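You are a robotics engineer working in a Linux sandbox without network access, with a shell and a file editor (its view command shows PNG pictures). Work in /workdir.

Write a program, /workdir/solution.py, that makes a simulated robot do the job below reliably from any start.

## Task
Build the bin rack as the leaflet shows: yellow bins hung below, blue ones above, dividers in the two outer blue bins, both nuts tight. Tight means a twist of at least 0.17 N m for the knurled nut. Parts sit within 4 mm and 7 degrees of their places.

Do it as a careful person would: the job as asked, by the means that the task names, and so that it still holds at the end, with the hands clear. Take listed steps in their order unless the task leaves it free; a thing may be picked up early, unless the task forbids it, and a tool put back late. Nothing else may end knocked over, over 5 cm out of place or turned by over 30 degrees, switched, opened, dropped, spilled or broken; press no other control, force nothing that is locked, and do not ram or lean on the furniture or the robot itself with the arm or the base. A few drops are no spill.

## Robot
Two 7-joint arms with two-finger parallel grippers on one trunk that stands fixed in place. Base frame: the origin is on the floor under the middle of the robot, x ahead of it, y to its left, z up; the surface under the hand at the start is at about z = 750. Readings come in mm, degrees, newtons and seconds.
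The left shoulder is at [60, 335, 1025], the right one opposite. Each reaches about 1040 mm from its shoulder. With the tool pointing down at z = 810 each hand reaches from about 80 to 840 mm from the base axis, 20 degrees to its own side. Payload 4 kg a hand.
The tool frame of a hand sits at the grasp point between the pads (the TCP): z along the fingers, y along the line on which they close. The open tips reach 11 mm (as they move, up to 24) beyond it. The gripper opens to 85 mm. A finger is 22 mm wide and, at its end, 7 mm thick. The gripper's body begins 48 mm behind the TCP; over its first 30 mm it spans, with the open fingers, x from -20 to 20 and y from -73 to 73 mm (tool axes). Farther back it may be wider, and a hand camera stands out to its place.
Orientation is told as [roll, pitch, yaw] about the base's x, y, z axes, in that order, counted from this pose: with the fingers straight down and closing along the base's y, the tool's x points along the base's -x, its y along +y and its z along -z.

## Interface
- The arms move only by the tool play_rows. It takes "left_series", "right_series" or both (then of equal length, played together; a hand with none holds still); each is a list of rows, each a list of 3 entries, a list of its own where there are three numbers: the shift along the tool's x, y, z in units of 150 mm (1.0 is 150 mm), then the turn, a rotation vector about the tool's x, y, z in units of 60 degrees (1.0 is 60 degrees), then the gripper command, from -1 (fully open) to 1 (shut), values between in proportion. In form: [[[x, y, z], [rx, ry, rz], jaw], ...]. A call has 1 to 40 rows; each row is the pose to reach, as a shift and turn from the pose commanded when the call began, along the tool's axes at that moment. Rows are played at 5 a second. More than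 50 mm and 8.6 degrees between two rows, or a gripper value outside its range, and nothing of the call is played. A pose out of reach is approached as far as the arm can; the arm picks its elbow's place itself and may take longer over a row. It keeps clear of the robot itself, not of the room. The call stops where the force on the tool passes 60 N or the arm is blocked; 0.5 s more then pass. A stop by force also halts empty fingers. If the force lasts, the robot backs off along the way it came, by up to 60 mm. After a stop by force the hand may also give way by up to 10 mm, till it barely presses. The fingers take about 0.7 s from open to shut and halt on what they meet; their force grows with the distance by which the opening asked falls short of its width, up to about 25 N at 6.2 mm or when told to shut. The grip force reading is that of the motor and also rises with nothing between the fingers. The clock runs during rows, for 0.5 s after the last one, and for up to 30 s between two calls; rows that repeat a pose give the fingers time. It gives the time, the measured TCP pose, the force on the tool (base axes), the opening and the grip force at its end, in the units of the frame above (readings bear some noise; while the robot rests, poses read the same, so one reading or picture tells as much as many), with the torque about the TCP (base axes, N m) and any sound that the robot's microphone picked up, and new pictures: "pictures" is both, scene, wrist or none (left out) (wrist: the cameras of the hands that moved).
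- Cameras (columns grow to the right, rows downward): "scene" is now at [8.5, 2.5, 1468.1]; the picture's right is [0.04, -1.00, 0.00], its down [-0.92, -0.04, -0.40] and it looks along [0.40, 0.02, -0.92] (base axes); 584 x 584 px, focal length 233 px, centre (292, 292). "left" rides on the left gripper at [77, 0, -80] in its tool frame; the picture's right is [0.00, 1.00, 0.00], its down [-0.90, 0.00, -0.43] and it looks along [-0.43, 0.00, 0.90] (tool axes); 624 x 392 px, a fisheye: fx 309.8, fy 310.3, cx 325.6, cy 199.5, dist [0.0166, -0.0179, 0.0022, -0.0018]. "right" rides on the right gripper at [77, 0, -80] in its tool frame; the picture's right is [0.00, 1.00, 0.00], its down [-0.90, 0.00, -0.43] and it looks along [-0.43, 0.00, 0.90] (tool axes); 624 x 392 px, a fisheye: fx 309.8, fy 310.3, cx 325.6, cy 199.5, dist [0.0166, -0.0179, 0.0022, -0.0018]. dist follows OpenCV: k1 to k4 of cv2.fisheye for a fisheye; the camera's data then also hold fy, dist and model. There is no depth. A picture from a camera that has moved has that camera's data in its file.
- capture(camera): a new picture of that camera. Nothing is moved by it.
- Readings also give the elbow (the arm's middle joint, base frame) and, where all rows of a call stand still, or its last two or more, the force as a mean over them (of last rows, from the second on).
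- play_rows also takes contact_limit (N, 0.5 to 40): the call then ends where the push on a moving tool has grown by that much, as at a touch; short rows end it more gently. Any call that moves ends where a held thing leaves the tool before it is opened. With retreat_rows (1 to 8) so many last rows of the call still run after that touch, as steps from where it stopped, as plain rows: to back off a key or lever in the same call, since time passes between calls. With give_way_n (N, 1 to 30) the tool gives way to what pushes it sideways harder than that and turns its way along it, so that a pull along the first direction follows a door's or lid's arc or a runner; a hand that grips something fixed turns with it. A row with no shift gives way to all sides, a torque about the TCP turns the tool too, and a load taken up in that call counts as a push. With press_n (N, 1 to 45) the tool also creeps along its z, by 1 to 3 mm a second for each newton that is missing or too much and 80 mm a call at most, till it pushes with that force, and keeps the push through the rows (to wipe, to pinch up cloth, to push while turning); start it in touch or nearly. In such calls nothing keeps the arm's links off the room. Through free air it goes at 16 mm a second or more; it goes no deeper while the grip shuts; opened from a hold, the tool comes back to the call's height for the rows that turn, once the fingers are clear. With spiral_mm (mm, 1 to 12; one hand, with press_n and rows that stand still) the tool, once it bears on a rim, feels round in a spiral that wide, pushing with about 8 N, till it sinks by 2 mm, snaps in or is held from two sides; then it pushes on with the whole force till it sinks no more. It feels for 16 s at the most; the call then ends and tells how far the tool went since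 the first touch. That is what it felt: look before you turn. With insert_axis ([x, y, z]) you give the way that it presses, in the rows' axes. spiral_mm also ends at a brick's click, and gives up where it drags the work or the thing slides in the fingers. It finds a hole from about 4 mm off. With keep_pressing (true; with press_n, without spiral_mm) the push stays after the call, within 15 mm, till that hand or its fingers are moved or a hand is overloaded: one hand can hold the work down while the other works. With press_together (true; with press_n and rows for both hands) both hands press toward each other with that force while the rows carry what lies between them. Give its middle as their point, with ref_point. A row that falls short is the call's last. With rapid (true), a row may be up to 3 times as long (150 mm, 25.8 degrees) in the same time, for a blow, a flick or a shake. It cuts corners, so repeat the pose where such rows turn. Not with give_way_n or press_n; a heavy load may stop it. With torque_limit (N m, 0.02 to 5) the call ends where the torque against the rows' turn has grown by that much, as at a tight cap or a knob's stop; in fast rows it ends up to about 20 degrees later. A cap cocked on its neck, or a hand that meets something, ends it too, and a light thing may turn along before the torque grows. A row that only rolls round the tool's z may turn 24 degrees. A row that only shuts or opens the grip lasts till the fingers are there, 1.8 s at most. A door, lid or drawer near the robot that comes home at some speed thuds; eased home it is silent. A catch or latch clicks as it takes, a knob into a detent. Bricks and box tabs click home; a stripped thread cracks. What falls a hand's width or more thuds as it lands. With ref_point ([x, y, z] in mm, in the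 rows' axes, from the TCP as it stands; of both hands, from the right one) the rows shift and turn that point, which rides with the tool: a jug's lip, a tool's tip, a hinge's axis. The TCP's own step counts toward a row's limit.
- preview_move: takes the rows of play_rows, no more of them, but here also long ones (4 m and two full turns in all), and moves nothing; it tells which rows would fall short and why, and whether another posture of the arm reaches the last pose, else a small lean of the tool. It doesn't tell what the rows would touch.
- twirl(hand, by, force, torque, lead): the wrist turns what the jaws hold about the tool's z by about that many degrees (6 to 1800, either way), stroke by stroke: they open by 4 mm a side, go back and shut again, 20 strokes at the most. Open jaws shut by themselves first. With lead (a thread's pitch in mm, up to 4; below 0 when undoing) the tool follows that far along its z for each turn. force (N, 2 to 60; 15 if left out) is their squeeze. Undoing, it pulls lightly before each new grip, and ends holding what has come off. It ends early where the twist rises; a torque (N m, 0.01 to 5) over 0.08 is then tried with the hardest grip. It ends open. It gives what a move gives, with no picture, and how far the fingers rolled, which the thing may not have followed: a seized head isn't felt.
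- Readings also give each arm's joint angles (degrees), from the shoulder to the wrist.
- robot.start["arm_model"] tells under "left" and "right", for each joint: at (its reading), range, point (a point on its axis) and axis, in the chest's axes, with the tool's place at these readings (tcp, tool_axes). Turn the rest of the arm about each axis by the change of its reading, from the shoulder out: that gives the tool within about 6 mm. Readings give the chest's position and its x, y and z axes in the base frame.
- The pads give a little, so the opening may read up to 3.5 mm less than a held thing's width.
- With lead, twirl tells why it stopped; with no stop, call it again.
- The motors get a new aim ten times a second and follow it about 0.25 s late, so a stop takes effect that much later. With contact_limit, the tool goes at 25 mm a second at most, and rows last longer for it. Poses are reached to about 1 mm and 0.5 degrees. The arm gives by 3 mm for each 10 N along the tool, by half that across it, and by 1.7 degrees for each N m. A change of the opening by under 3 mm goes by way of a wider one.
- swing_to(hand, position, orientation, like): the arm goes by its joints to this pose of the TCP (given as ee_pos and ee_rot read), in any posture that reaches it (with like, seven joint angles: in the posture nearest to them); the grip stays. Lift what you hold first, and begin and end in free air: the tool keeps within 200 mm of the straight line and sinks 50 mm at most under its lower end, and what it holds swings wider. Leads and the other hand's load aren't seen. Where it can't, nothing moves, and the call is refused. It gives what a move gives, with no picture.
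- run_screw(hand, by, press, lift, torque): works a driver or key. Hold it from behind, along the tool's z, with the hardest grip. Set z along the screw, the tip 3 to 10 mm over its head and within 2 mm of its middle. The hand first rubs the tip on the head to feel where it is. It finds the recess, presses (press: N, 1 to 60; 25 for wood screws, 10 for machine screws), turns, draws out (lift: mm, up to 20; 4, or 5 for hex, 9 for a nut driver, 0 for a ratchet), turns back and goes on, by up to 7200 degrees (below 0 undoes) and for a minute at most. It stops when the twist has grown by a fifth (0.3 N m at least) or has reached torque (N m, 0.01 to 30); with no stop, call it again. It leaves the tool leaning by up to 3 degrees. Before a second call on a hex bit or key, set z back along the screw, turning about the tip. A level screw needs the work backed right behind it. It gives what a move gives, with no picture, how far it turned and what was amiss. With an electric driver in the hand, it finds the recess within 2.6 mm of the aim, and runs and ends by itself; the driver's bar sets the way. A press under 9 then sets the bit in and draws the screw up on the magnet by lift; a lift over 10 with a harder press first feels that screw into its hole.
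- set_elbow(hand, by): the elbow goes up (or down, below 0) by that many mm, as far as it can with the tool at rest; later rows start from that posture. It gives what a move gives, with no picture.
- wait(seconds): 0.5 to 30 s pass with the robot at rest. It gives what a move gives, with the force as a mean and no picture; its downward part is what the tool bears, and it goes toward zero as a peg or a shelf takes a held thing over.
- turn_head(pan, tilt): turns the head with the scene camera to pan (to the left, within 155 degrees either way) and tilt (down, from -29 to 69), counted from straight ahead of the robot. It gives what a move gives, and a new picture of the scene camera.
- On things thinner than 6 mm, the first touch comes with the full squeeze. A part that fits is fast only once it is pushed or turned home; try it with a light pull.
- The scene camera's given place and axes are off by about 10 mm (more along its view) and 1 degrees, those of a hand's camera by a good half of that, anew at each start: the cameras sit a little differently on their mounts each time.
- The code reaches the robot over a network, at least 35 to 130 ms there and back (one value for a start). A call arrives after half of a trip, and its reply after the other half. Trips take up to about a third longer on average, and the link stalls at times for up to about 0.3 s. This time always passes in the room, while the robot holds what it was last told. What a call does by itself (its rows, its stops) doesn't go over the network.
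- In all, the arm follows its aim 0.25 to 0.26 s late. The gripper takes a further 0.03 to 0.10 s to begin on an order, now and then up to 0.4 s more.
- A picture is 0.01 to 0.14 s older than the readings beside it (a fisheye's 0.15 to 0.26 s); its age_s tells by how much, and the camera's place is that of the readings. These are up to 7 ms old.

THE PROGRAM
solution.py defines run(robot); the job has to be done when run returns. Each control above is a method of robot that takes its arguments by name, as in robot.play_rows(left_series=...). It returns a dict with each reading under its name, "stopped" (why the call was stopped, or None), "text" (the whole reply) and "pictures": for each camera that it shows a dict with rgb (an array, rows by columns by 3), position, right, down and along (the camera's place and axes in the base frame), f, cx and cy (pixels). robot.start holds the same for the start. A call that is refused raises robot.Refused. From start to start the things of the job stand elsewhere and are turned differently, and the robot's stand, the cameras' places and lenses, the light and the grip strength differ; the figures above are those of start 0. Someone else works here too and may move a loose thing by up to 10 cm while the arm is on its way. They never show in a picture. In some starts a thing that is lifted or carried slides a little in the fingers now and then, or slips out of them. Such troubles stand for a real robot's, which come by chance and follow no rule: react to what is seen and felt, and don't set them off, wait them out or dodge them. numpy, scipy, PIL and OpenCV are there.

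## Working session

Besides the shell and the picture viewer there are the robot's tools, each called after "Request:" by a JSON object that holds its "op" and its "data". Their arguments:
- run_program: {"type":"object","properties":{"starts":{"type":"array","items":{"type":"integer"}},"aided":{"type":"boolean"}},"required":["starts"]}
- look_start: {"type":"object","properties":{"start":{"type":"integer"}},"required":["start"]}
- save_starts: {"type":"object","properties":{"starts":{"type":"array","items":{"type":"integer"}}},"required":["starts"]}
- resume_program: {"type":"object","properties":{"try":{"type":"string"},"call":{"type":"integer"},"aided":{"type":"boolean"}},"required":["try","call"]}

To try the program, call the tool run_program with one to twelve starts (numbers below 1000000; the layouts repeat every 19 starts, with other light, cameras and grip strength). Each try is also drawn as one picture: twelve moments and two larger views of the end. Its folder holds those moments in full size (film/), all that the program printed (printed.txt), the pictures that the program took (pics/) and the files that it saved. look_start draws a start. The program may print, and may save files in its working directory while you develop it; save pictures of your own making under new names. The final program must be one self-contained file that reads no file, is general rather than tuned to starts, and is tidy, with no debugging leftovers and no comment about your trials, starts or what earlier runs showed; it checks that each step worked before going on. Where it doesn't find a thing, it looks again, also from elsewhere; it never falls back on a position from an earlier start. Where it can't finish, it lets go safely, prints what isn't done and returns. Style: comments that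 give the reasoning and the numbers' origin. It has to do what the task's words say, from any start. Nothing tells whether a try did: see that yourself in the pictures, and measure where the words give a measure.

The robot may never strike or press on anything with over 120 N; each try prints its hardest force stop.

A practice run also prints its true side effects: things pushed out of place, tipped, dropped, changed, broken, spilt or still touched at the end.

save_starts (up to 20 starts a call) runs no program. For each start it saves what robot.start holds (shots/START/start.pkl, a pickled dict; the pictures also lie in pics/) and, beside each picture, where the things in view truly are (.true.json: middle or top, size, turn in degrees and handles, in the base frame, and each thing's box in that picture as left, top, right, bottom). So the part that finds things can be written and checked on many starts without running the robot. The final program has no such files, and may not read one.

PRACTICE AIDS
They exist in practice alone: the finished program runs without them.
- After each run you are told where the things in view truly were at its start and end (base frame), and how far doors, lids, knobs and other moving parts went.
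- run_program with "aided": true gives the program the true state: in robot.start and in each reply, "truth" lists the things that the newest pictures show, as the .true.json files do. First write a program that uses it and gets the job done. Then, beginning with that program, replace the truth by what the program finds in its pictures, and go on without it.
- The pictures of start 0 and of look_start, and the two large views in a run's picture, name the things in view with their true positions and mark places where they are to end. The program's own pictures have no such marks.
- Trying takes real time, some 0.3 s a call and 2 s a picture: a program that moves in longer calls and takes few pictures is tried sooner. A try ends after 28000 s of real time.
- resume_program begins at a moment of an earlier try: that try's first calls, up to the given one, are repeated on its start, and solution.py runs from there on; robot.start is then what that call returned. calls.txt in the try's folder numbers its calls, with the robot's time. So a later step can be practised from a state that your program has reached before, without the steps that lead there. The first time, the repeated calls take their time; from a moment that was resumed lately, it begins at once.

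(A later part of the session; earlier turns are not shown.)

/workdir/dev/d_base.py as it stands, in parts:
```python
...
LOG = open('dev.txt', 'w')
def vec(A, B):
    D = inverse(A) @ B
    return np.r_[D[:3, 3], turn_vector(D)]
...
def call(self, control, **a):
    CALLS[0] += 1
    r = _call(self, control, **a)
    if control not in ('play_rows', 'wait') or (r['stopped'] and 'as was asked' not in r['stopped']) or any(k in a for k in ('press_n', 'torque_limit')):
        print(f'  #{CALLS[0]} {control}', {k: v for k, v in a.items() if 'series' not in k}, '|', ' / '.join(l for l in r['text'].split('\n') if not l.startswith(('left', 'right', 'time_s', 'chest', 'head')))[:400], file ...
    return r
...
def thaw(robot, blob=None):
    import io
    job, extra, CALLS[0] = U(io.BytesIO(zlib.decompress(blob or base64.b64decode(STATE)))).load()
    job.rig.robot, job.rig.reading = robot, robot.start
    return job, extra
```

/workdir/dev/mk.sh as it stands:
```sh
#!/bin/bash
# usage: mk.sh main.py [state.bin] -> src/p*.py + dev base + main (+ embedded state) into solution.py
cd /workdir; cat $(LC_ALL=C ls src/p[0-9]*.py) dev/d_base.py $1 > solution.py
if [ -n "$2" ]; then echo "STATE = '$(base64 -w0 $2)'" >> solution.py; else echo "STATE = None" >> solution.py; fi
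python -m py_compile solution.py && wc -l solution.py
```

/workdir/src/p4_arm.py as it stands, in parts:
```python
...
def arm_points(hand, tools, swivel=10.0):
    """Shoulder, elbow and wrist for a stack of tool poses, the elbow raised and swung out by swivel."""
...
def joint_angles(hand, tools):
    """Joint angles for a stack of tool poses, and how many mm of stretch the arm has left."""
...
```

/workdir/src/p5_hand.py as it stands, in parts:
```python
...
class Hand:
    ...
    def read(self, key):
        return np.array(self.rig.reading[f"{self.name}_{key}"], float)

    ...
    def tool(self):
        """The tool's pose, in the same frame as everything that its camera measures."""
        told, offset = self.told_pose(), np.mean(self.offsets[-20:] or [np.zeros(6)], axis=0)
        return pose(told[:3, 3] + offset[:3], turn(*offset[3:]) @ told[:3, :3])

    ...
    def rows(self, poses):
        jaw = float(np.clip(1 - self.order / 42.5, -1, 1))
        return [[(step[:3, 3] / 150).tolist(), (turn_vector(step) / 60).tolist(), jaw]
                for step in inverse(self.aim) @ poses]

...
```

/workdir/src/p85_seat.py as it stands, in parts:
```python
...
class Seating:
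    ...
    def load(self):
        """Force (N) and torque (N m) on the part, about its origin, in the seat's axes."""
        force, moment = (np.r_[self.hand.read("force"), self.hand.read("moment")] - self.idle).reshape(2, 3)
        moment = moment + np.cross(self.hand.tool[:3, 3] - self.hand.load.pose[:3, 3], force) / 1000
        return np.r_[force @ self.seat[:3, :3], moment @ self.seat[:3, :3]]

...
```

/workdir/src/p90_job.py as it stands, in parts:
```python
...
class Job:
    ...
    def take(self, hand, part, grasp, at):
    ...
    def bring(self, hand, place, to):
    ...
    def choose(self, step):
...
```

```bash
cd /workdir; cat src/p90_job.py; cat dev/log.sh dev/show.py dev/lib.py dev/t_plan.py; ls runs
```

```text
# ----------------------------------------------------------------------------
# Looking: the survey of the table and closer looks
# ----------------------------------------------------------------------------
# Where the left camera looks on the table (x, y), from which height, with which yaw, pitch and
# opening; the right one mirrors it.  Many yaws and openings, as these views also calibrate it.
SURVEY = [(480, 250, 1110, 15, 5, 85), (640, 300, 1090, 25, -10, 60), (560, 60, 1100, 90, 22, 85),
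          (560, 280, 1110, 90, 10, 35), (560, 480, 1110, 90, 5, 10), (720, 420, 1100, 180, 22, 85),
          (460, 380, 1100, 180, 5, 60), (660, 150, 1090, 180, 18, 35), (560, 540, 1110, 265, 15, 10),
          (560, 200, 1100, 265, 5, 85)]
TABLE = ((590, -70), (340, 690))  # middle and half size of the part of the table that the arms reach


def viewpoint(spot, height, R):
    """The tool's pose at which the camera sees a spot from that height, above the fingers in its picture."""
    ray = R @ turn(y=-11) @ UP
    eye = spot + ray * (height - spot[2]) / ray[2]
    return pose(eye - R @ MOUNT[:3, 3], R)


def parking(hand):
    return pose([400, SIDE[hand.name] * 520, 1080], tool_axes(SIDE[hand.name] * 40))


class Place:
    """Where a part belongs: its pose on the thing that carries it.

    entry: how far above its seat the part first meets that thing.
    """

    def __init__(self, kind, colour, carrier, offset, entry):
        self.kind, self.colour, self.carrier, self.entry = kind, colour or COLOURS[kind], carrier, entry
        self.offset, self.part = pose(offset), None
        # The part waits 10 mm over the entry; a bin also 6 mm out, for its wall to pass the rail's top.
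        self.lead = np.array([0, -6.0 if kind == "bin" else 0.0, entry + 10])
        self.rise = entry + 10

    @property
    def pose(self):
        return self.carrier.part.pose @ self.offset


def leaflet(foot):
    """The leaflet's steps in their order, each a list of places."""
    base = Place("foot", None, None, (0, 0, 0), 0)
    base.part = foot

    def on_posts(kind, xs, z):
        return [Place(kind, None, base, (x, 0, z), POST_TOP - z) for x in xs]

    def on_rail(colour, rail):
        return [Place("bin", colour, rail, (x, -HOOK_Y, RAIL_TOP - HOOK_Z), 11) for x in NOTCHES]

    lower, upper = on_posts("rail", [0], 20), on_posts("rail", [0], 92)
    blue = on_rail("blue", upper[0])
    return [lower, on_rail("yellow", lower[0]), on_posts("sleeve", (-POST_X, POST_X), 56), upper, blue,
            [Place("divider", None, outer, (0, SLOT_Y, BIN_WALL), 37) for outer in (blue[0], blue[-1])],
            on_posts("sign", [0], 128), on_posts("nut", (-POST_X, POST_X), 145.5)]


RAIL_TOP = 35.8
FLAT = ('rail', 'sign', 'divider')


class Job:
    def __init__(self, robot):
        self.rig, self.world = Rig(robot), World()
        self.steps = []

    def note(self, *words):
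        pass

    def tour(self):
        views = []
        for x, y, height, yaw, pitch, opening in SURVEY:
            paths = {}
            for hand in self.rig.hands:
                side = SIDE[hand.name]
                hand.order = opening
                paths[hand] = hand.way(hand.aim, viewpoint(np.array([x, side * y, 770]), height,
                                                           tool_axes(side * yaw, pitch)), 42)
            if self.rig.play(paths, rest=3, picture=True):
                for hand in self.rig.hands:
                    views.append(hand.look())
            else:
                views += [hand.view() for hand in self.rig.hands]
        return views

    def survey(self):
        views, pairs = self.tour(), []
        own = {hand: [view for view in views if view.hand is hand] for hand in self.rig.hands}
        for hand in self.rig.hands:
            hand.mount = find_mount(own[hand])
            for view in own[hand]:
                view.set_mount(hand.mount)
            matches = matched_rays(own[hand])
            hand.mount = level_mount(hand.mount, own[hand], matches)
            pairs += matches
        search, parts = Search(views, *TABLE), []
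        for kind, colour, count in KIT:
            parts += search.find(kind, colour, count, parts)
        for hand in self.rig.hands:
            hand.mount = calibrate(hand.mount, own[hand], [Part(p.kind, p.pose, p.colour) for p in parts])
        for part in parts:
            self.refit(part, search.nearest_views(part), parts)
        self.world.clutter = search.clutter(pairs, parts)
        for pair in [p for p in parts if p.kind == "full holder"]:
            parts.remove(pair)
            parts += [Part("holder", pair.pose)] + [Part("divider", pair.pose @ pose([0, y, 0])) for y in HOLDER_SLOTS]
        self.world.parts = parts
        foot = parts[0]
        foot.placed = True
        self.steps = leaflet(foot)

    def refit(self, part, views, blockers=None, spread=(3, 3, 1.0, 0.5, 0.5, 2), riders=()):
        before = part.pose
        spread = np.array(spread, float)
        if part.kind in ROUND:
            spread[5] = 0
        if part.kind == "foot":
            spread[3:5] = 0
            part.pose = pose(part.pose[:3, 3], turn(z=heading(part.pose)))
        blockers = self.world.parts if blockers is None else blockers
        score = fit(part, views, blockers, spread, riders=riders)
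        self.note("refit", part, before, views, score)
        return score

    # ------------------------------------------------------------------------
    def travel(self, hand, goal, picture=False):
        vias = self.world.route(hand, goal)
        if vias is None:
            raise Setback("no free way")
        speed = 30 if hand.load else 42
        path = [T for a, b in zip([hand.aim] + vias, vias) if max(gap(a, b)) > 0.01 for T in hand.way(a, b, speed)]
        stop = hand.play(path or [goal], rest=2, picture=picture)
        if stop:
            raise Setback(stop)

    def park(self, hand):
        if gap(hand.aim, parking(hand))[0] > 30:
            self.travel(hand, parking(hand))

    def take(self, hand, part, grasp, at):
        symmetry = inverse(part.pose) @ at
        self.park(self.rig.other(hand))
        hand.order = grasp.wide
        self.travel(hand, backed(at @ grasp.pose, STANDOFF), picture=True)
        views = [hand.view()]
        if self.refit(part, views) < LEAST_SCORE[part.kind]:
            raise Setback(f"the {part} is not where it was")
        stop = hand.play(line(hand.aim, backed(part.pose @ symmetry @ grasp.pose, 25), 8), rest=2, picture=True,
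                         contact_limit=6)
        views.append(hand.view())
        if stop or self.refit(part, views, spread=(2, 2, 1, 0.5, 0.5, 1.5)) < LEAST_SCORE[part.kind]:
            raise Setback(f"the {part} is not where it was")
        part.pose = part.pose @ symmetry
        goal = part.pose @ grasp.pose
        stop = hand.play([backed(goal, 25), *line(backed(goal, 25), goal, 3)], rest=1, contact_limit=5)
        self.note("down", stop, hand)
        if stop:
            raise Setback(f"the fingers met something at the {part}")
        hand.set_opening(0, rest=1)
        self.note("shut", hand.opening, grasp.width, hand)
        if not grasp.width - 4.5 < hand.opening < grasp.width + 2:
            raise Setback(f"the grip on the {part} reads {hand.opening} mm")
        # The pads have centred the part and turned it flat to them.
        slip = inverse(hand.tool) @ part.pose @ grasp.pose
        hand.grip = pose(slip[:3, 3] * [1, 0, 1], turn(y=turn_vector(slip)[1])) @ inverse(grasp.pose)
        hand.load, hand.grasp = part, grasp
        stop = hand.play(hand.way(hand.aim, shifted(hand.aim, 45 * UP), 10), rest=2, picture=True)
        self.note("lifted", stop, hand)
        self.check_grip(hand, hand.view())

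    def check_grip(self, hand, view):
        part = hand.load
        before = part.pose = view.tool @ hand.grip
        spread = (0, 0.4, 0, 0.3, 0, 0.3) if part.kind in FLAT else (2, 0.4, 2, 0.5, 2.5, 0 if part.kind in ROUND else 0.5)
        score = fit(part, [view], [], spread, frame=view.tool)
        self.note("grip", part, before, [view], score)
        if part.kind == "bin":
            hand.grip = inverse(view.tool) @ part.pose
        part.pose = hand.tool @ hand.grip
        return score

    def check_rack(self, view, blockers, spread):
        foot, *riders = [p for p in self.world.parts if p.placed]
        return self.refit(foot, [view], blockers, spread, riders)

    def post_watcher(self, hand, holds):
        watcher = self.rig.other(hand)
        options = [(cost + extra, T) for distance, extra in ([(270, 0), (330, 0.5)] if hand.load.kind in LONG else [(195, 0), (250, 0.7)])
                   for cost, T in self.world.lookouts(watcher, holds, distance)]
        watcher.order = 10
        for cost, T in sorted(options, key=lambda pair: pair[0])[:8]:
            if self.world.route(watcher, T):
                self.travel(watcher, T)
                self.note("lookout", cost, T[:3, 3], T[:3, 2])
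                return watcher
        self.note("NO LOOKOUT")
        return None

    def side_view(self, watcher):
        """A picture by the watching hand, moved to where it shows the rack as the working hand found it."""
        view, hand = watcher.look(), self.rig.other(watcher)
        rack = {p: p.pose for p in self.world.parts if p.placed}
        foot = next(iter(rack))
        self.check_rack(view, self.world.parts + [hand.body], (3, 3, 3, 0, 0, 0.4))
        view.set_mount(inverse(view.tool) @ rack[foot] @ inverse(foot.pose) @ view.camera)
        for part, T in rack.items():
            part.pose = T
        return view

    def observe(self, hand, watcher):
        if watcher:
            view, part = self.side_view(watcher), hand.load
            before = part.pose = hand.tool @ hand.grip
            score = fit(part, [view], self.world.parts + [hand.body], (3, 0, 3, 0, 4, 0),
                        (6, 4, 3, 2, 1.4, 1, 0.7, 0.7, 0.7), frame=hand.tool)
            self.note("side", part, before, [view], score)
            hand.grip = inverse(hand.tool) @ part.pose

    def bring(self, hand, place, to):
        symmetry = inverse(place.pose) @ to
        hand.grip = hand.grip @ inverse(symmetry)
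        hand.load.pose = hand.tool @ hand.grip

        def tool_at(offset):
            return place.pose @ pose(offset) @ inverse(hand.grip)

        self.travel(hand, tool_at(place.lead), picture=True)
        hand.check_hold()
        view = hand.view()
        self.check_grip(hand, view)
        self.check_rack(view, self.world.parts, (2, 2, 0.7, 0, 0, 0.4))
        if place.kind == "divider":
            self.refit(place.carrier.part, [view], spread=(1, 1, 0.7, 1, 1, 0.5))
        seated = tool_at((0, 0, 0))
        return self.post_watcher(hand, [hand.aim, tool_at(place.lead / 2), seated, backed(seated, STANDOFF)])

    def seat(self, hand, place, watcher):
        part = hand.load
        self.observe(hand, watcher)
        seating = Seating(hand, place.pose, lambda: self.observe(hand, watcher), self.note)
        seating.weigh()
        seating.move(place.entry + 2, 2)
        seating.feel(max(place.entry - (21 if place.kind != "divider" else 10), 3.5))
        seating.slide(3.5)
        seating.land()
        hand.set_opening(hand.grasp.loose, rest=1)
        hand.load = None
        self.note("open", hand)
        hand.play(hand.way(hand.aim, backed(hand.aim, STANDOFF), 15), rest=2, picture=True)
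        views = [hand.view()] + ([self.side_view(watcher)] if watcher else [])
        self.refit(part, views, self.world.parts + [hand.body], spread=(2, 2, 1.5, 2, 2, 1))
        self.note("OFF", np.r_[(inverse(place.pose) @ part.pose)[:3, 3], turn_vector(inverse(place.pose) @ part.pose)])
        part.placed, place.part = True, part
        if part.kind != "bin":
            part.pose = place.pose

    def choose(self, step):
        best = None
        place = next(place for place in step if not place.part)
        for part in self.world.parts:
            if (part.kind, part.colour) == (place.kind, place.colour) and not part.placed:
                plans = self.world.plan(self.rig.hands, part, place.pose, place.rise)
                if plans and (best is None or plans[0][0] < best[2][0]):
                    best = (place, part, plans[0])
        return best
#!/bin/bash
cd /workdir/runs; d=$(ls -d ${1}* | tail -1); grep -v '^~' $d/dev.txt | cut -c1-200 | tr '\n' '|' | sed 's/|SNAP/ SNAP/g' | tr '|' '\n'
import cv2,sys,numpy as np,glob
# show.py dir scale ncols names...
d=sorted(glob.glob(f'/workdir/runs/{sys.argv[1]}*'))[-1]; z=float(sys.argv[2]); n=int(sys.argv[3])
f=[x for a in sys.argv[4:] for x in sorted(glob.glob(f'{d}/{a}*')) if x.endswith(('png','jpg'))]
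ims=[]
for x in f:
    im=cv2.imread(x); im=cv2.resize(im,None,fx=z*624/im.shape[1],fy=z*624/im.shape[1],interpolation=cv2.INTER_AREA if z*624<im.shape[1] else cv2.INTER_CUBIC); cv2.putText(im,x.split('/')[-1],(5,15),0,.5,(255,255,0),1); ims.append(im)
H=max(i.shape[0] for i in ims);W=max(i.shape[1] for i in ims)
ims=[np.pad(i,((0,H-i.shape[0]),(0,W-i.shape[1]),(0,0))) for i in ims]
while len(ims)%n: ims.append(ims[0]*0)
cv2.imwrite('/workdir/tmp/a.png',np.vstack([np.hstack(ims[i:i+n]) for i in range(0,len(ims),n)]))
import pickle,sys,time,glob,json
for f in sorted(glob.glob('/workdir/src/p[0-9]*.py')): exec(compile(open(f).read(),f,'exec'))
np.set_printoptions(precision=2,suppress=True,linewidth=170)
NM={'small bin':'bin','bin rail':'rail','header sign':'sign','rack foot':'foot','spacer sleeve':'sleeve','bin divider':'divider'}
def truth(s):
    out=[]
    for o in json.load(open(f'/workdir/shots/{s%19}/pics/000_scene.true.json'))['things']:
        k=NM[o['name']]; T=pose([*o['centre'][:2],o['centre'][2]-o['size'][2]/2],turn(z=o['yaw']))
        if k=='foot': T=T@pose([0,45,0])
        p=Part(k,T); p.tilt=o['tilt']; out.append(p)
    return out
def survey(s):
    S=pickle.load(open(f'/workdir/surv/{s}.pkl','rb'))
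    V={h:[View(r['pictures'][h],r[h+'_gripper_width']) for r in S] for h in('left','right')}
    for h in V:
        for v in V[h]: v.hand=h
    return V
def tile(ims,n,path='/workdir/tmp/a.png'):
    ims=[i if i.ndim==3 else np.dstack([i]*3) for i in ims]
    H=max(i.shape[0] for i in ims);W=max(i.shape[1] for i in ims)
    ims=[np.pad(i,((0,H-i.shape[0]),(0,W-i.shape[1]),(0,0))) for i in ims]
    while len(ims)%n: ims.append(ims[0]*0)
    cv2.imwrite(path,np.vstack([np.hstack(ims[i:i+n]) for i in range(0,len(ims),n)]))
def overlay(v,parts,z=2,pads=True,gamma=0.7,crop=None):
    im=cv2.resize((255*(v.rgb[...,::-1]/255.)**gamma).astype('u1'),None,fx=z,fy=z,interpolation=cv2.INTER_CUBIC)
    for T,s in [(p.pose,Sight.of_part(v,p,parts)) for p in parts]+([(v.tool,Sight.of_pads(v))] if pads else []):
        if len(s.points)<2: continue
        s.equations(T,0.8)
        for u,w in zip(v.project(apply(T,s.points)),s.support): cv2.circle(im,tuple(np.round(((u+.5)*z-.5)*16).astype(int)),13,(0,255,0) if w>0.25 else (0,0,255),-1,cv2.LINE_AA,4)
    if crop is not None: im=im[max(0,int(crop[1]*z)):int(crop[3]*z),max(0,int(crop[0]*z)):int(crop[2]*z)]
    return im
def md(m): d=inverse(MOUNT)@m; return np.r_[d[:3,3],turn_vector(d)]
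import sys; sys.path.insert(0,'dev')
from lib import *
class H:
    def __init__(s,n): s.name=n
hands=[H('left'),H('right')]
for s in map(int,sys.argv[1:]):
    W=World(); ps,W.clutter=pickle.load(open(f'tmp/world{s}.pkl','rb')); W.parts=[Part(*p) for p in ps]
    fh=W.parts.pop(); W.parts+=[Part('holder',fh.pose)]+[Part('divider',fh.pose@pose([0,y,0])) for y in HOLDER_SLOTS]
    F=W.parts[0].pose; F=pose([*F[:2,3],750],turn(z=heading(F)))
    binat=lambda x,z:F@pose([x,-HOOK_Y,z-1.5])
    steps=[('rail',None,[F@pose([0,0,12])],158),('bin','yellow',[binat(x,12) for x in NOTCHES],30),('sleeve',None,[F@pose([x,0,48]) for x in(-150,150)],122),('rail',None,[F@pose([0,0,84])],86),
      ('bin','blue',[binat(x,84) for x in NOTCHES],30),('divider',None,[binat(x,84)@pose([0,SLOT_Y,2.6]) for x in(-102,102)],47),('sign',None,[F@pose([0,0,120])],50),('nut',None,[F@pose([x,0,137.5]) for x in(-150,150)],32)]
    out=f'{s}: '; t=time.time()
    for kind,col,goals,rise in steps:
        for goal in goals:
            best=None
            for p in W.parts:
                if p.kind==kind and (col is None or p.colour==col) and not p.placed:
                    pl=W.plan(hands,p,goal,rise)
                    if pl and (best is None or pl[0][0]<best[0][0]): best=(pl[0],p)
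                    q=p
            if best:
                (c,h,g,at,to),p=best; out+=f"{kind[0]}{h.name[0].upper()}{g.width:.0f}/{np.degrees(np.arccos(-g.pose[2,2])):.0f}={c:.1f} "
            else: p=q; out+=f'{kind}:NONE({len(W.plan(hands,p,None,rise))},{len(W.plan(hands,p,goal,rise,False))}) '
            p.pose=goal; p.placed=True
    print(out,'%.0fs'%(time.time()-t),flush=True)
002_start0
003_start0
004_start0
005_start0
006_start18
007_start0
007_start11
007_start18
007_start3
008_start0
009_start0
009_start1
009_start2
009_start3
009_start4
009_start5
009_start6
009_start7
009_start8
009_start9
010_start10
010_start11
010_start12
010_start13
010_start14
010_start15
010_start16
010_start17
010_start18
012_start1
013_start0
014_start0
015_start0
016_start0
017_start0
018_start0
019_start0
```

```bash
cd /workdir; dev/log.sh 019 | tail -70; tail -5 runs/019_start0/printed.txt; ls runs/019_start0 | head -20; tail -12 runs/019_start0/calls.txt | cut -c1-300
```

```text
#121 t329 grip yellow bin [458. 214.6 801.8] d [-0.27 -0.15 -0.25 -0.12 -0.21 0.07] 0.69 seen 140 o036
#122 t335 grip yellow bin [504.9 -54.6 784.5] d [0.97 0.56 -3.61 0.61 -3.18 0.03] 0.55 seen 143 o037
#122 t335 refit foot [550.9 -26.3 749.3] d [0.49 -0.08 -0.16 0. 0. -0.07] 0.53 seen 213 o038
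#123 t340 lookout 1.75 [422.67 -27.36 921.78] [0.66 -0.18 -0.73] SNAP 123
#124 t342 refit foot [550. -26.7 750.3] d [0.51 -0.91 1. 0. 0. 0.17] 0.59 seen 1142 o039
#124 t342 side yellow bin [505.5 -54.1 784.1] d [-0.27 -0. -0.26 0.01 3.31 -0.03] 0.58 seen 250 o040
#133 t357 leg 2.56 [0. -0.82 0. ] None [0.6 2.7 -0.2] [-0.06 0.08 0.01] [-0.1 -0.1]
#135 t360 leg -0.01 [0. -0. 0.] None [-0.7 1. 2.7] [0.07 0.04 0.04] [1.2 1.2]
#138 t365 refit foot [550. -26.6 750.2] d [0.43 -0.85 0.91 0. 0. 0.19] 0.58 seen 1161 o041
#138 t365 refit yellow bin [511.3 -55.3 767.5] d [0.12 0.56 0.52 1.77 -0.22 -0.08] 0.67 seen 475 o042
#138 t365 OFF [-0.04 0.65 -0.17 1.85 0.05 -0.23] SNAP 138
#138 t365 PLAN yellow bin left 1.95 [25.6 -26.27 44.92] [0. 0.26 -0.97] 2.60
#140 t378 refit yellow bin [375.8 460.3 748.5] d [-0.18 0.47 0.98 -0.43 -0.08 -0.38] 0.84 seen 225 o043
#141 t381 refit yellow bin [376.1 460.6 748.6] d [-0.01 -0.39 0.07 -0.44 -0.04 0.02] 0.82 seen 426 o044
#143 t385 shut 3.20 2.60 e [-0.1 -0.2 0. -0.1 -0.1 -0. ] F [0.5 -0.2 0.2] M [-0.03 -0.02 -0. ] w 3.2
#144 t387 grip yellow bin [376.9 460.5 792.7] d [0.11 -0.39 -0.5 -0.06 -0.03 -0.3 ] 0.51 seen 100 o045
#146 t404 grip yellow bin [493.6 -122.4 788.3] d [0.1 -1.9 -0.17 -1.7 -0.65 0.89] 0.57 seen 141 o046
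#146 t404 refit foot [551.4 -26.1 749.3] d [-0.24 0.5 0.03 0. 0. -0.21] 0.61 seen 573 o047
#148 t414 lookout 1.89 [467.03 -266.03 919.64] [0. 0.68 -0.73] SNAP 148
#149 t415 refit foot [549.6 -28. 749.7] d [2.09 -1.56 0.4 0. 0. 0.22] 0.51 seen 700 o048
#149 t415 side yellow bin [495.9 -122.7 790. ] d [0.04 1.98 1.38 3.1 -0.03 -0.04] 0.39 seen 170 o049
#151 t420 leg 13 [0. 0. 0.] None [-0.1 -7.1 0.4] [0.14 0.01 -0.16] [0.2 0.2]
#152 t421 leg 11.50 [0. -1. 0.] None [-0.5 -6.9 -0.2] [0.23 0.01 -0.19] [-0.1 -0.1]
#153 t423 leg 10.00 [0. -2. 0.] None [-0.1 -5.7 -0.4] [0.16 0.02 -0.11] [-0.2 -0.2]
#154 t425 leg 8.50 [0. -3. 0.] None [0.6 -5. -1.1] [0.18 0.11 -0.08] [-0.5 -0.5]
#159 t433 leg 2.30 [0. -6.23 0. ] None [0.7 -2.1 2.5] [-0.02 0.01 -0.05] [1.1 1.1]
#162 t438 refit foot [549.9 -27.5 749.2] d [1.59 -1.4 -0.11 0. 0. 0.2 ] 0.52 seen 959 o050
#162 t438 refit yellow bin [499.3 -120.4 772.5] d [-1.07 2.63 -0.4 6.12 1.07 0.16] 0.40 seen 398 o051
#162 t438 OFF [-1.55 -2.85 4.78 6.13 0.93 0.27] SNAP 162
#162 t438 PLAN sleeve right 2.08 [-8.24 0. 38.27] [0.5 0. -0.87] 19.60
#165 t462 refit sleeve [328. -192.8 747.9] d [-0.56 -0.4 0.25 -0.41 0.03 -0.01] 0.73 seen 59 o052
#166 t465 refit sleeve [327.8 -193.2 748.4] d [-0.15 -0.37 0.46 -0.4 0.15 -0.01] 0.73 seen 118 o053
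#168 t469 shut 19.60 19.60 e [-0.1 0.5 0.2 -0.1 -0. 0. ] F [-0.3 -0.1 0.1] M [-0.01 -0.01 -0.01] w 19.6
#169 t472 grip sleeve [328.8 -193.3 793.4] d [-0.61 0.01 -0.44 0.13 0.15 0.08] 0.76 seen 45 o054
#171 t484 grip sleeve [571.6 123.8 919. ] d [-0.02 -0.59 -0.65 -0.16 0.21 0.12] 0.71 seen 44 o055
#171 t484 refit foot [550. -26.4 749.6] d [0.49 -1.36 0.25 0. 0. 0.47] 0.50 seen 1089 o056
#173 t494 lookout 3.36 [563.63 245.75 1042.77] [-0. -0.68 -0.73] SNAP 173
#174 t495 refit foot [551.5 -27.6 748.6] d [1. 1.63 -0.93 0. 0. -0.22] 0.58 seen 1192 o057
#174 t495 side sleeve [570.9 123.7 921. ] d [0. -1.21 1.71 -0.07 -0. -0. ] 0.89 seen 28 o058
#184 t512 leg 94.31 [1.49 0. 0. ] None [-2.5 -0.5 0.3] [0.02 0. 0.01] [0.1 0.1]
#192 t525 leg 83.00 [1.15 0. 0. ] None [-2.5 -1.1 0.2] [0.02 -0.01 0.02] [0.1 0.1]
#202 t543 leg -1.16 [1.04 -0.29 0. ] None [0.7 0.2 2.8] [-0. -0. 0.01] [1.3 1.3]
#205 t548 refit foot [551.3 -27.2 749.1] d [0.63 1.35 -0.46 0. 0. -0.34] 0.60 seen 872 o059
#205 t548 refit sleeve [568.6 121.9 804.6] d [-0.66 0.57 -0.15 -0.51 -0.55 -0. ] 0.71 seen 76 o060
#205 t548 OFF [0.6 -0.41 -0.98 -0.62 -0.5 -0.33] SNAP 205
#205 t548 PLAN sleeve left 2.08 [-8.24 0. 38.27] [0.5 0. -0.87] 19.60
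#207 t564 refit sleeve [329.5 -26.8 747.8] d [2. 0.29 0.64 -0.05 0.01 -0. ] 0.72 seen 60 o061
#208 t567 refit sleeve [329.4 -26.8 748.8] d [-0.04 -0.01 1.01 -0.05 -0. -0. ] 0.72 seen 89 o062
#210 t572 shut 18.90 19.60 e [0.5 -0.3 -0.1 -0.1 -0.1 -0.1] F [-0.6 0.4 0. ] M [0.02 0.05 -0.02] w 18.9
#211 t574 grip sleeve [328.2 -26.8 794.9] d [0.12 0.05 0.93 -0.03 -0.32 -0.02] 0.84 seen 51 o063
#212 t583 grip sleeve [530.7 -176. 920. ] d [-0.1 -0.1 0.34 -0.09 -0.13 -0.05] 0.86 seen 51 o064
#212 t583 refit foot [550.7 -25.8 749. ] d [-0.71 0.6 -0.61 0. 0. 0.17] 0.64 seen 250 o065
#213 t587 lookout 3.77 [413.9 -136.54 1044.03] [0.66 -0.18 -0.73] SNAP 213
#214 t588 refit foot [550.9 -26.5 749.5] d [0.74 0.26 0.58 0. 0. -0.16] 0.58 seen 978 o066
#214 t588 side sleeve [530.7 -176.1 920.3] d [0.02 0. 0.88 -0. -1.74 -0. ] 0.79 seen 28 o067
#233 t620 leg 67.91 [-0.4 -0.87 0. ] None [2.7 2.3 -0.5] [0.01 -0.02 -0.01] [-0.2 -0.2]
#236 t626 leg 22.85 [-0.12 -0.2 0. ] None [2.6 1.2 1.1] [-0.03 0.03 0. ] [0.5 0.5]
#237 t628 leg 7.85 [0.65 0.17 0. ] None [-2.6 -2.4 0.6] [0.08 -0.1 -0.01] [0.3 0.3]
#241 t634 leg 0.04 [-0.14 -0.56 0. ] None [0.1 0.7 2.1] [0.01 -0.05 0.01] [1. 1.]
#242 t636 leg -0.87 [-0.14 -0.56 0. ] None [-0.1 0.7 3.6] [0.04 -0.09 0.02] [1.6 1.6]
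#245 t640 refit foot [550.8 -26.5 749.7] d [0.66 0.2 0.72 0. 0. -0.12] 0.57 seen 939 o068
#245 t640 refit sleeve [531.7 -174.9 804.9] d [1.08 0.63 1.1 0.6 -0.62 -0. ] 0.78 seen 108 o069
#245 t640 OFF [0.37 -0.35 -0.05 0.68 -0.72 0.25] SNAP 245
#245 t640 PLAN rail right 0.87 [0. 0. 44.5] [0. 0. -1.] 3.20
#247 t654 refit rail [449.5 -376.9 757.4] d [-0.54 0.31 0.09 0.17 0.14 0.08] 0.81 seen 310 o070
#248 t657 refit rail [449.4 -376.9 757.2] d [-0.07 0.03 -0.24 -0.03 0.05 -0.03] 0.81 seen 486 o071
#250 t661 shut 2.80 3.20 e [-0.5 0.3 0.1 -0.1 0.1 -0.1] F [-0.2 -0. -0.2] M [-0.02 -0. -0.01] w 2.8
#251 t663 grip rail [451.3 -378. 802.2] d [0. -0.12 0. 0.01 0. -0.1 ] 0.54 seen 85 o072
#252 t672 grip rail [552.1 -26.5 919.2] d [0. 0.02 0. 0.19 0. -0.06] 0.67 seen 103 o073
#252 t672 refit foot [550.1 -26.7 748.7] d [0.96 -0.54 -0.27 0. 0. -0.25] 0.61 seen 879 o074
    self.travel(watcher, T)
    ~~~~~~~~~~~^^^^^^^^^^^^
  File "solution.py", line 1593, in travel
    raise Setback(stop)
<run_path>.Setback: out of reach
calls.txt
dev.txt
film
film.png
o001.jpg
o002.jpg
o003.jpg
o004.jpg
o005.jpg
o006.jpg
o007.jpg
o008.jpg
o009.jpg
o010.jpg
o011.jpg
o012.jpg
o013.jpg
o014.jpg
o015.jpg
o016.jpg
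242 635.5 s play_rows
243 636.6 s play_rows
244 639.2 s play_rows
245 640.2 s play_rows
246 646.6 s play_rows
247 653.8 s play_rows
248 656.6 s play_rows
249 659.5 s play_rows
250 660.9 s play_rows
251 663.3 s play_rows
252 672.0 s play_rows
253 675.9 s play_rows
```

View /workdir/start0/pics/000_scene.png

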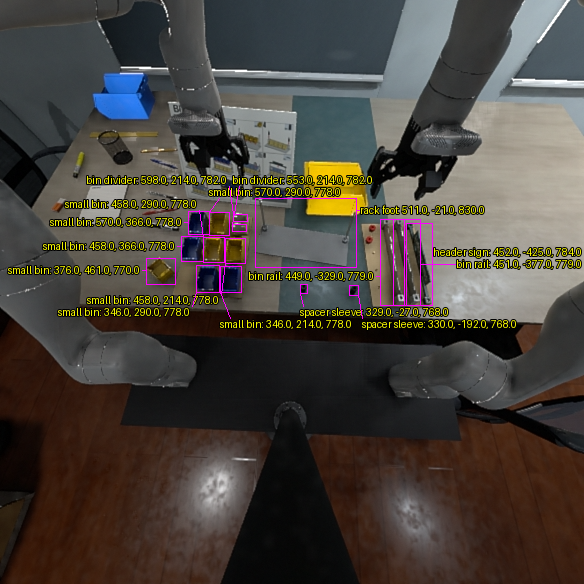

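```bash
cd /workdir; cat > dev/m4.py <<'EOF'
def run(robot):
    job, x = thaw(robot)
    step = job.steps[3]
    place, part, (cost, hand, grasp, at, to) = job.choose(step)
    job.take(hand, part, grasp, at)
    L = job.rig.left
    def jj(w):
        for h in job.rig.hands: print(w, h.name, h.tool[:3,3], h.tool[:3,2], h.read('joint angles'), joint_angles(h.name, h.tool[None])[0][0], h.read('elbow'), file=LOG)
    jj('a')
    old = job.rig.play
    def play(paths, **k):
        for h, p in paths.items():
            if h is L and len(p) > 3:
                print('goal', p[-1], joint_angles('left', np.array(p))[0][::3], file=LOG)
                r = robot.preview_move(left_series=h.rows(np.array(p)[:40])); print(r, file=LOG)
        s = old(paths, **k)
        if s: print(job.rig.reading['text'], file=LOG)
        return s
    job.rig.play = play
    try: job.bring(hand, place, to)
    except Setback as e: print(e, file=LOG)
    jj('b'); LOG.flush()
EOF
dev/mk.sh dev/m4.py runs/019_start0/state0245.bin
```

```text
1816 solution.py
```

Request:
{"op": "resume_program", "data": {"try": "019_start0", "call": 245}}

```text
start 0: the program ran to its end; ended at 676 s after 9 calls; force stops 0; side effects: rack rail1 is still touched; picture: runs/020_start0/film.png
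truly, at the start (base frame, mm): rack foot middle [511.0, -21.0, 830.0], turned -98.0 degrees; bin rail middle [449.0, -329.0, 779.0], turned 2.0 degrees; small bin middle [376.0, 461.0, 770.0], turned 141.0 degrees; small bin middle [458.0, 290.0, 778.0], turned -90.0 degrees; small bin middle [458.0, 214.0, 778.0], turned -90.0 degrees; small bin middle [570.0, 290.0, 778.0], turned -90.0 degrees; spacer sleeve middle [329.0, -27.0, 768.0], turned 36.0 degrees; bin divider middle [553.0, 214.0, 782.0], turned -90.0 degrees; bin rail middle [451.0, -377.0, 779.0], turned 2.0 degrees; small bin middle [346.0, 290.0, 778.0], turned -90.0 degrees; small bin middle [346.0, 214.0, 778.0], turned -90.0 degrees; small bin middle [458.0, 366.0, 778.0], turned -90.0 degrees; small bin middle [570.0, 366.0, 778.0], turned -90.0 degrees; spacer sleeve middle [330.0, -192.0, 768.0], turned -146.0 degrees; bin divider middle [598.0, 214.0, 782.0], turned -90.0 degrees; header sign middle [452.0, -425.0, 784.0], turned 2.0 degrees
truly, at the end (base frame, mm): rack foot middle [511.0, -21.0, 830.0], turned -98.0 degrees; bin rail middle [551.0, -25.0, 791.0], turned -98.0 degrees; small bin middle [495.0, -120.0, 778.0], turned -98.0 degrees; small bin middle [520.0, 12.0, 787.0], turned -98.0 degrees; small bin middle [511.0, -55.0, 787.0], turned -98.0 degrees; small bin middle [529.0, 80.0, 787.0], turned -98.0 degrees; spacer sleeve middle [531.0, -175.0, 824.0], turned -61.0 degrees; bin divider middle [553.0, 214.0, 782.0], turned -90.0 degrees; bin rail middle [552.0, -26.0, 941.0], turned -97.0 degrees; small bin middle [346.0, 290.0, 778.0], turned -90.0 degrees; small bin middle [346.0, 214.0, 778.0], turned -90.0 degrees; small bin middle [458.0, 366.0, 778.0],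 turned -90.0 degrees; small bin middle [570.0, 366.0, 778.0], turned -90.0 degrees; spacer sleeve middle [570.0, 123.0, 825.0], turned 69.0 degrees; bin divider middle [598.0, 214.0, 782.0], turned -90.0 degrees; header sign middle [452.0, -425.0, 784.0], turned 2.0 degrees
```

```bash
cd /workdir; cut -c1-900 runs/020_start0/dev.txt | grep -v '^~' | tail -60
```

```text
#247 t654 refit rail [449.7 -377.2 757.4] d [-0.4 0.06 0.02 0.18 0.09 0.09] 0.81 seen 310 o001
#248 t657 refit rail [449.6 -376.9 757.3] d [-0.06 0.2 -0.05 0.1 0.02 -0.04] 0.78 seen 434 o002
#250 t661 shut 2.70 3.20 e [-0.3 0.2 -0.1 -0.1 -0.1 -0. ] F [-0.1 -0.1 -0.8] M [-0.04 0.02 0.02] w 2.7
#251 t663 grip rail [451. -378.1 802.4] d [0. -0.09 0. 0.04 -0. -0.12] 0.53 seen 85 o003
a left [ 401.02  519.02 1082.11] [ 0.  0. -1.] [-72.5  19.9 -61.   86.1  17.5  84.3 151.2] [-56.88  12.37 -36.08  88.14   7.33  81.86 160.36] [  91.3  463.6 1423.1]
a right [ 450.21 -378.3   847.03] [-0.    0.01 -1.  ] [-153.1  -38.3 -124.2  111.3  -40.4   53.1   51.5] [-21.35  28.63 -20.11 112.94  13.72  41.03  -5.02] [ 289.2 -198.3 1351.1]
#252 t672 grip rail [551.2 -26. 919.4] d [0. 0.12 0. 0.06 -0. -0.14] 0.73 seen 77 o004
#252 t672 refit foot [550.4 -26.5 748.9] d [0.74 -0.26 -0.05 0. 0. -0.24] 0.60 seen 873 o005
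goal [[  -0.73   -0.      0.68  410.34]
 [  -0.      1.      0.    -25.23]
 [  -0.68   -0.     -0.73 1056.93]
 [   0.      0.      0.      1.  ]] [[ -57.55   12.    -37.19   88.75    7.34   81.41  160.23]
 [ -73.6     7.96  -59.36   95.85    6.03   75.8   157.68]
 [-121.69    7.41 -123.1   106.02    7.13   66.06  148.12]
 [-114.06    9.83 -142.5   113.06   19.07   56.82  124.19]
 [ -52.12    7.06 -107.01  113.29   38.93   55.65   95.98]
 [  24.39   10.97  -45.19  108.2    52.21   59.66   81.73]
 [  44.37   16.3   -30.8   103.52   57.66   62.74   78.01]]
{'stopped': None, 'text': "left hand would fall short: row 15, 16, 17, 18, 19, 20 (row 15: the arm would meet the robot's body; short by 22.0 mm and 2.0 degrees; no clear posture reaches the last pose from here; it does with the tool turned by [-22.0, 0.0, -20.0] degrees about the base axes)", 'left hand would fall short': "row 15, 16, 17, 18, 19, 20 (row 15: the arm would meet the robot's body; short by 22.0 mm and 2.0 degrees; no clear posture reaches the last pose from here; it does with the tool turned by [-22.0, 0.0, -20.0] degrees about the base axes)", 'pictures': {}}
time_s: 676.2
left_ee_pos: [406.9, 81.4, 1063.0]
left_ee_rot: [-5.1, -34.3, 9.1]
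left_force: [-0.5, 0.1, 1.3]
left_moment: [0.0, 0.0, 0.02]
left_gripper_width: 10.3
left_grip_force: 0.1
left_joint angles: [-55.3, -24.1, -83.2, 110.4, -8.1, 42.4, 143.2]
left_elbow: [-50.4, 187.9, 1405.3]
left hand out of reach, approached as far as the arm can: row 15 (row 15: the arm would meet the robot's body; short by 20.0 mm and 2.0 degrees)
right_ee_pos: [552.2, -25.0, 963.9]
right_ee_rot: [-0.1, -0.3, 83.0]
right_force: [0.8, -0.1, -3.0]
right_moment: [-0.02, 0.0, 0.01]
right_gripper_width: 2.7
right_grip_force: 20.5
right_joint angles: [-121.8, -58.1, -100.2, 61.6, -57.6, 96.7, -94.5]
right_elbow: [238.3, -19.7, 1241.8]
left joints allow a turn about the tool's z of: [60.0, -20.0]
chest position: [0.1, -0.1, 1024.8]
chest axes: [[1.0, 0.0, 0.0], [0.0, 1.0, 0.0], [0.0, 0.0, 1.0]]
head pan, tilt: [2.2, 66.7]
out of reach
b left [ 407.12   81.42 1062.11] [ 0.57  0.   -0.82] [-55.3 -24.1 -83.2 110.4  -8.1  42.4 143.2] [-10.29   7.54 -73.4  111.58  46.09  57.37  87.7 ] [ -50.4  187.9 1405.3]
b right [551.04 -25.4  963.74] [ 0.  0. -1.] [-121.8  -58.1 -100.2   61.6  -57.6   96.7  -94.5] [  25.43   40.97  -14.09   62.83    9.35   76.93 -135.22] [ 238.3  -19.7 1241.8]
```

```bash
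cd /workdir; cat > dev/m4.py <<'EOF'
def run(robot):
    job, x = thaw(robot)
    step = job.steps[3]
    place, part, (cost, hand, grasp, at, to) = job.choose(step)
    def jj(w):
        for h in job.rig.hands: print(w, h.name, job.rig.reading['time_s'], vec(h.aim, h.tool), h.read('joint angles'), joint_angles(h.name, h.tool[None])[0][0], h.read('elbow'), arm_points(h.name, h.tool[None])[1][0], file=LOG)
    jj('0')
    r = job.rig.call('set_elbow', hand='right', by=150); print(r['text'], file=LOG)
    jj('1')
    job.take(hand, part, grasp, at)
    jj('a')
    job.post_watcher = lambda *a: None
    job.bring(hand, place, to)
    jj('b')
    r = job.rig.call('set_elbow', hand='right', by=150); print(r['text'], file=LOG)
    jj('c')
    hand.play([hand.aim], rest=2); jj('d')
    r = job.rig.call('set_elbow', hand='right', by=150); print(r['text'], file=LOG)
    jj('e')
    print(robot.start.keys(), file=LOG)
    LOG.flush()
EOF
dev/mk.sh dev/m4.py runs/019_start0/state0245.bin; python - <<'EOF'
import pickle
s=pickle.load(open('/workdir/shots/0/start.pkl','rb'))
for j in s['arm_model']['left']['joints'] if 'joints' in s['arm_model']['left'] else s['arm_model']['left']: print(j)
print(s.keys())
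EOF
```

```text
1815 solution.py
at
range
point
axis
slides
tcp
tool_axes
dict_keys(['stopped', 'text', 'time_s', 'left_ee_pos', 'left_ee_rot', 'left_force', 'left_moment', 'left_gripper_width', 'left_grip_force', 'left_joint angles', 'left_elbow', 'right_ee_pos', 'right_ee_rot', 'right_force', 'right_moment', 'right_gripper_width', 'right_grip_force', 'right_joint angles', 'right_elbow', 'chest position', 'chest axes', 'head pan, tilt', 'pictures', 'arm_model'])
```

Request:
{"op": "resume_program", "data": {"try": "019_start0", "call": 245}}

```text
start 0: the program ran to its end; ended at 678 s after 11 calls; force stops 0; side effects: rack rail1 is still touched; picture: runs/021_start0/film.png
truly, at the start (base frame, mm): rack foot middle [511.0, -21.0, 830.0], turned -98.0 degrees; bin rail middle [449.0, -329.0, 779.0], turned 2.0 degrees; small bin middle [376.0, 461.0, 770.0], turned 141.0 degrees; small bin middle [458.0, 290.0, 778.0], turned -90.0 degrees; small bin middle [458.0, 214.0, 778.0], turned -90.0 degrees; small bin middle [570.0, 290.0, 778.0], turned -90.0 degrees; spacer sleeve middle [329.0, -27.0, 768.0], turned 36.0 degrees; bin divider middle [553.0, 214.0, 782.0], turned -90.0 degrees; bin rail middle [451.0, -377.0, 779.0], turned 2.0 degrees; small bin middle [346.0, 290.0, 778.0], turned -90.0 degrees; small bin middle [346.0, 214.0, 778.0], turned -90.0 degrees; small bin middle [458.0, 366.0, 778.0], turned -90.0 degrees; small bin middle [570.0, 366.0, 778.0], turned -90.0 degrees; spacer sleeve middle [330.0, -192.0, 768.0], turned -146.0 degrees; bin divider middle [598.0, 214.0, 782.0], turned -90.0 degrees; header sign middle [452.0, -425.0, 784.0], turned 2.0 degrees
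truly, at the end (base frame, mm): rack foot middle [511.0, -21.0, 830.0], turned -98.0 degrees; bin rail middle [551.0, -25.0, 791.0], turned -98.0 degrees; small bin middle [495.0, -120.0, 778.0], turned -98.0 degrees; small bin middle [520.0, 12.0, 787.0], turned -98.0 degrees; small bin middle [511.0, -55.0, 787.0], turned -98.0 degrees; small bin middle [529.0, 80.0, 787.0], turned -98.0 degrees; spacer sleeve middle [531.0, -175.0, 824.0], turned -61.0 degrees; bin divider middle [553.0, 214.0, 782.0], turned -90.0 degrees; bin rail middle [551.0, -25.0, 941.0], turned -97.0 degrees; small bin middle [346.0, 290.0, 778.0], turned -90.0 degrees; small bin middle [346.0, 214.0, 778.0], turned -90.0 degrees; small bin middle [458.0, 366.0, 778.0], turned -90.0 degrees; small bin middle [570.0, 366.0, 778.0], turned -90.0 degrees; spacer sleeve middle [570.0, 123.0, 825.0], turned 69.0 degrees; bin divider middle [598.0, 214.0, 782.0], turned -90.0 degrees; header sign middle [452.0, -425.0, 784.0], turned 2.0 degrees
```

```bash
cd /workdir; cut -c1-300 runs/021_start0/dev.txt | grep -v '^~' | grep -v -E '^(left_|right_|chest|head|time_s)'
```

```text
0 left 640.2 [-0.33 -0.02  0.56  0.11  0.03 -0.1 ] [ 14.6  52.8 -39.8  68.3   8.5  51.1  55.3] [ 26.85  47.48 -13.19  68.78 -19.02  52.31  72.28] [ 385.   253.5 1282. ] [ 336.72  194.93 1309.39]
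0 right 640.2 [-0.17 -0.22 -0.28 -0.06  0.11  0.03] [ -80.1   -6.7 -129.9  118.4   47.1   48.2   84.5] [  1.92   8.5  -64.02 119.18  58.05  63.82  69.17] [  32.7 -280.6 1441.3] [ 122.16 -332.92 1441.18]
  #246 set_elbow {'hand': 'right', 'by': 150} | 
right hand out of reach, approached as far as the arm can: row 1
1 left 641.3 [-0.29 -0.02  0.47  0.11  0.03 -0.1 ] [ 14.6  52.8 -39.8  68.3   8.5  51.1  55.3] [ 26.85  47.47 -13.2   68.77 -19.02  52.33  72.28] [ 385.   253.5 1282. ] [ 336.69  194.94 1309.43]
1 right 641.3 [-0.17 -0.22 -0.28 -0.06  0.11  0.03] [ -80.1   -6.7 -129.9  118.4   47.1   48.2   84.5] [  1.92   8.5  -64.02 119.18  58.05  63.82  69.17] [  32.7 -280.6 1441.3] [ 122.16 -332.92 1441.18]
#248 t655 refit rail [449.9 -376.8 757.3] d [-0.2 0.36 -0.06 0.24 0.1 0.04] 0.83 seen 309 o001
#249 t658 refit rail [449.6 -376.5 757.3] d [-0.25 0.34 0.04 0.47 -0.02 0.03] 0.79 seen 490 o002
#251 t662 shut 2.70 3.20 e [-0.3 0.6 0.2 0. -0. 0.1] F [0.8 -0.1 -0.4] M [-0.01 0.07 -0.05] w 2.7
#252 t664 grip rail [451.7 -377.5 803. ] d [-0. -0.16 0. -0.01 -0. -0.1 ] 0.59 seen 86 o003
a left 664.2 [-0.02 -0.61 -0.06  0.05  0.12 -0.16] [-72.4  20.  -61.   86.1  17.5  84.4 151.1] [-56.57  12.45 -35.85  88.06   7.4   81.98 160.17] [  95.3  466.2 1419.3] [ 109.97  410.71 1435.91]
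a right 664.2 [ 1.13 -0.16 -0.65 -0.04 -0.01  0.1 ] [-153.5  -38.2 -124.4  111.3  -40.8   53.3   51.8] [-21.6   28.59 -20.13 112.86  13.08  41.01  -4.5 ] [ 288.4 -195.3 1353.3] [ 247.25 -409.13 1394.48]
#253 t673 grip rail [550.8 -25.6 919.2] d [0. 0.09 0. 0.1 -0. -0.11] 0.76 seen 101 o004
#253 t673 refit foot [550.4 -26.4 749. ] d [0.68 -0.22 0.01 0. 0. -0.21] 0.59 seen 868 o005
b left 672.8 [-0.02 -0.61 -0.06  0.05  0.12 -0.16] [-72.4  20.  -61.   86.1  17.5  84.4 151.1] [-56.57  12.45 -35.85  88.06   7.4   81.98 160.17] [  95.3  466.2 1419.3] [ 109.97  410.71 1435.91]
b right 672.8 [-0.35 -0.04 -0.21  0.13  0.04 -0.1 ] [-121.8  -57.9 -100.9   61.5  -56.9   96.4  -95. ] [  25.63   41.08  -14.06   62.65    9.5    77.13 -135.41] [ 237.1  -18.7 1242.2] [ 309.3 -215.4 1342.2]
  #254 set_elbow {'hand': 'right', 'by': 150} | 
right hand out of reach, approached as far as the arm can: row 1
c left 675.8 [-0.02 -0.61 -0.06  0.05  0.12 -0.16] [-72.4  20.  -61.   86.1  17.5  84.4 151.1] [-56.57  12.45 -35.85  88.06   7.4   81.98 160.17] [  95.3  466.2 1419.3] [ 109.97  410.71 1435.91]
c right 675.8 [ 0.07  0.11 -0.11  0.13  0.04 -0.1 ] [-142.2  -41.  -162.6   62.7  -11.6   77.7 -118.9] [  25.59   41.03  -14.07   62.77    9.5    77.07 -135.4 ] [ 270.1 -146.  1343.1] [ 309.13 -215.7  1342.45]
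d left 677.0 [-0.02 -0.61 -0.06  0.05  0.12 -0.16] [-72.4  20.  -61.   86.1  17.5  84.4 151.1] [-56.57  12.45 -35.85  88.06   7.4   81.98 160.17] [  95.3  466.2 1419.3] [ 109.97  410.71 1435.91]
d right 677.0 [ 0.01  0.11  0.05  0.1   0.03 -0.08] [-142.2  -41.1 -162.5   62.7  -11.7   77.7 -118.9] [  25.6    41.03  -14.08   62.8     9.5    77.03 -135.41] [ 270.1 -146.  1343.1] [ 309.12 -215.65 1342.44]
  #256 set_elbow {'hand': 'right', 'by': 150} | 
right hand out of reach, approached as far as the arm can: row 1
e left 677.9 [-0.02 -0.61 -0.06  0.05  0.12 -0.16] [-72.4  20.  -61.   86.1  17.5  84.4 151.1] [-56.57  12.45 -35.85  88.06   7.4   81.98 160.17] [  95.3  466.2 1419.3] [ 109.97  410.71 1435.91]
e right 677.9 [ 0.01  0.11 -0.05  0.1   0.03 -0.08] [-142.2  -41.1 -162.5   62.7  -11.7   77.7 -118.9] [  25.6    41.03  -14.08   62.79    9.5    77.05 -135.41] [ 270.1 -146.  1343.1] [ 309.1  -215.66 1342.45]
dict_keys(['stopped', 'text', 'time_s', 'left_ee_pos', 'left_ee_rot', 'left_force', 'left_mean force', 'left_moment', 'left_gripper_width', 'left_grip_force', 'left_joint angles', 'left_elbow', 'right_ee_pos', 'right_ee_rot', 'right_force', 'right_mean force', 'right_moment', 'right_gripper_width', 
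```

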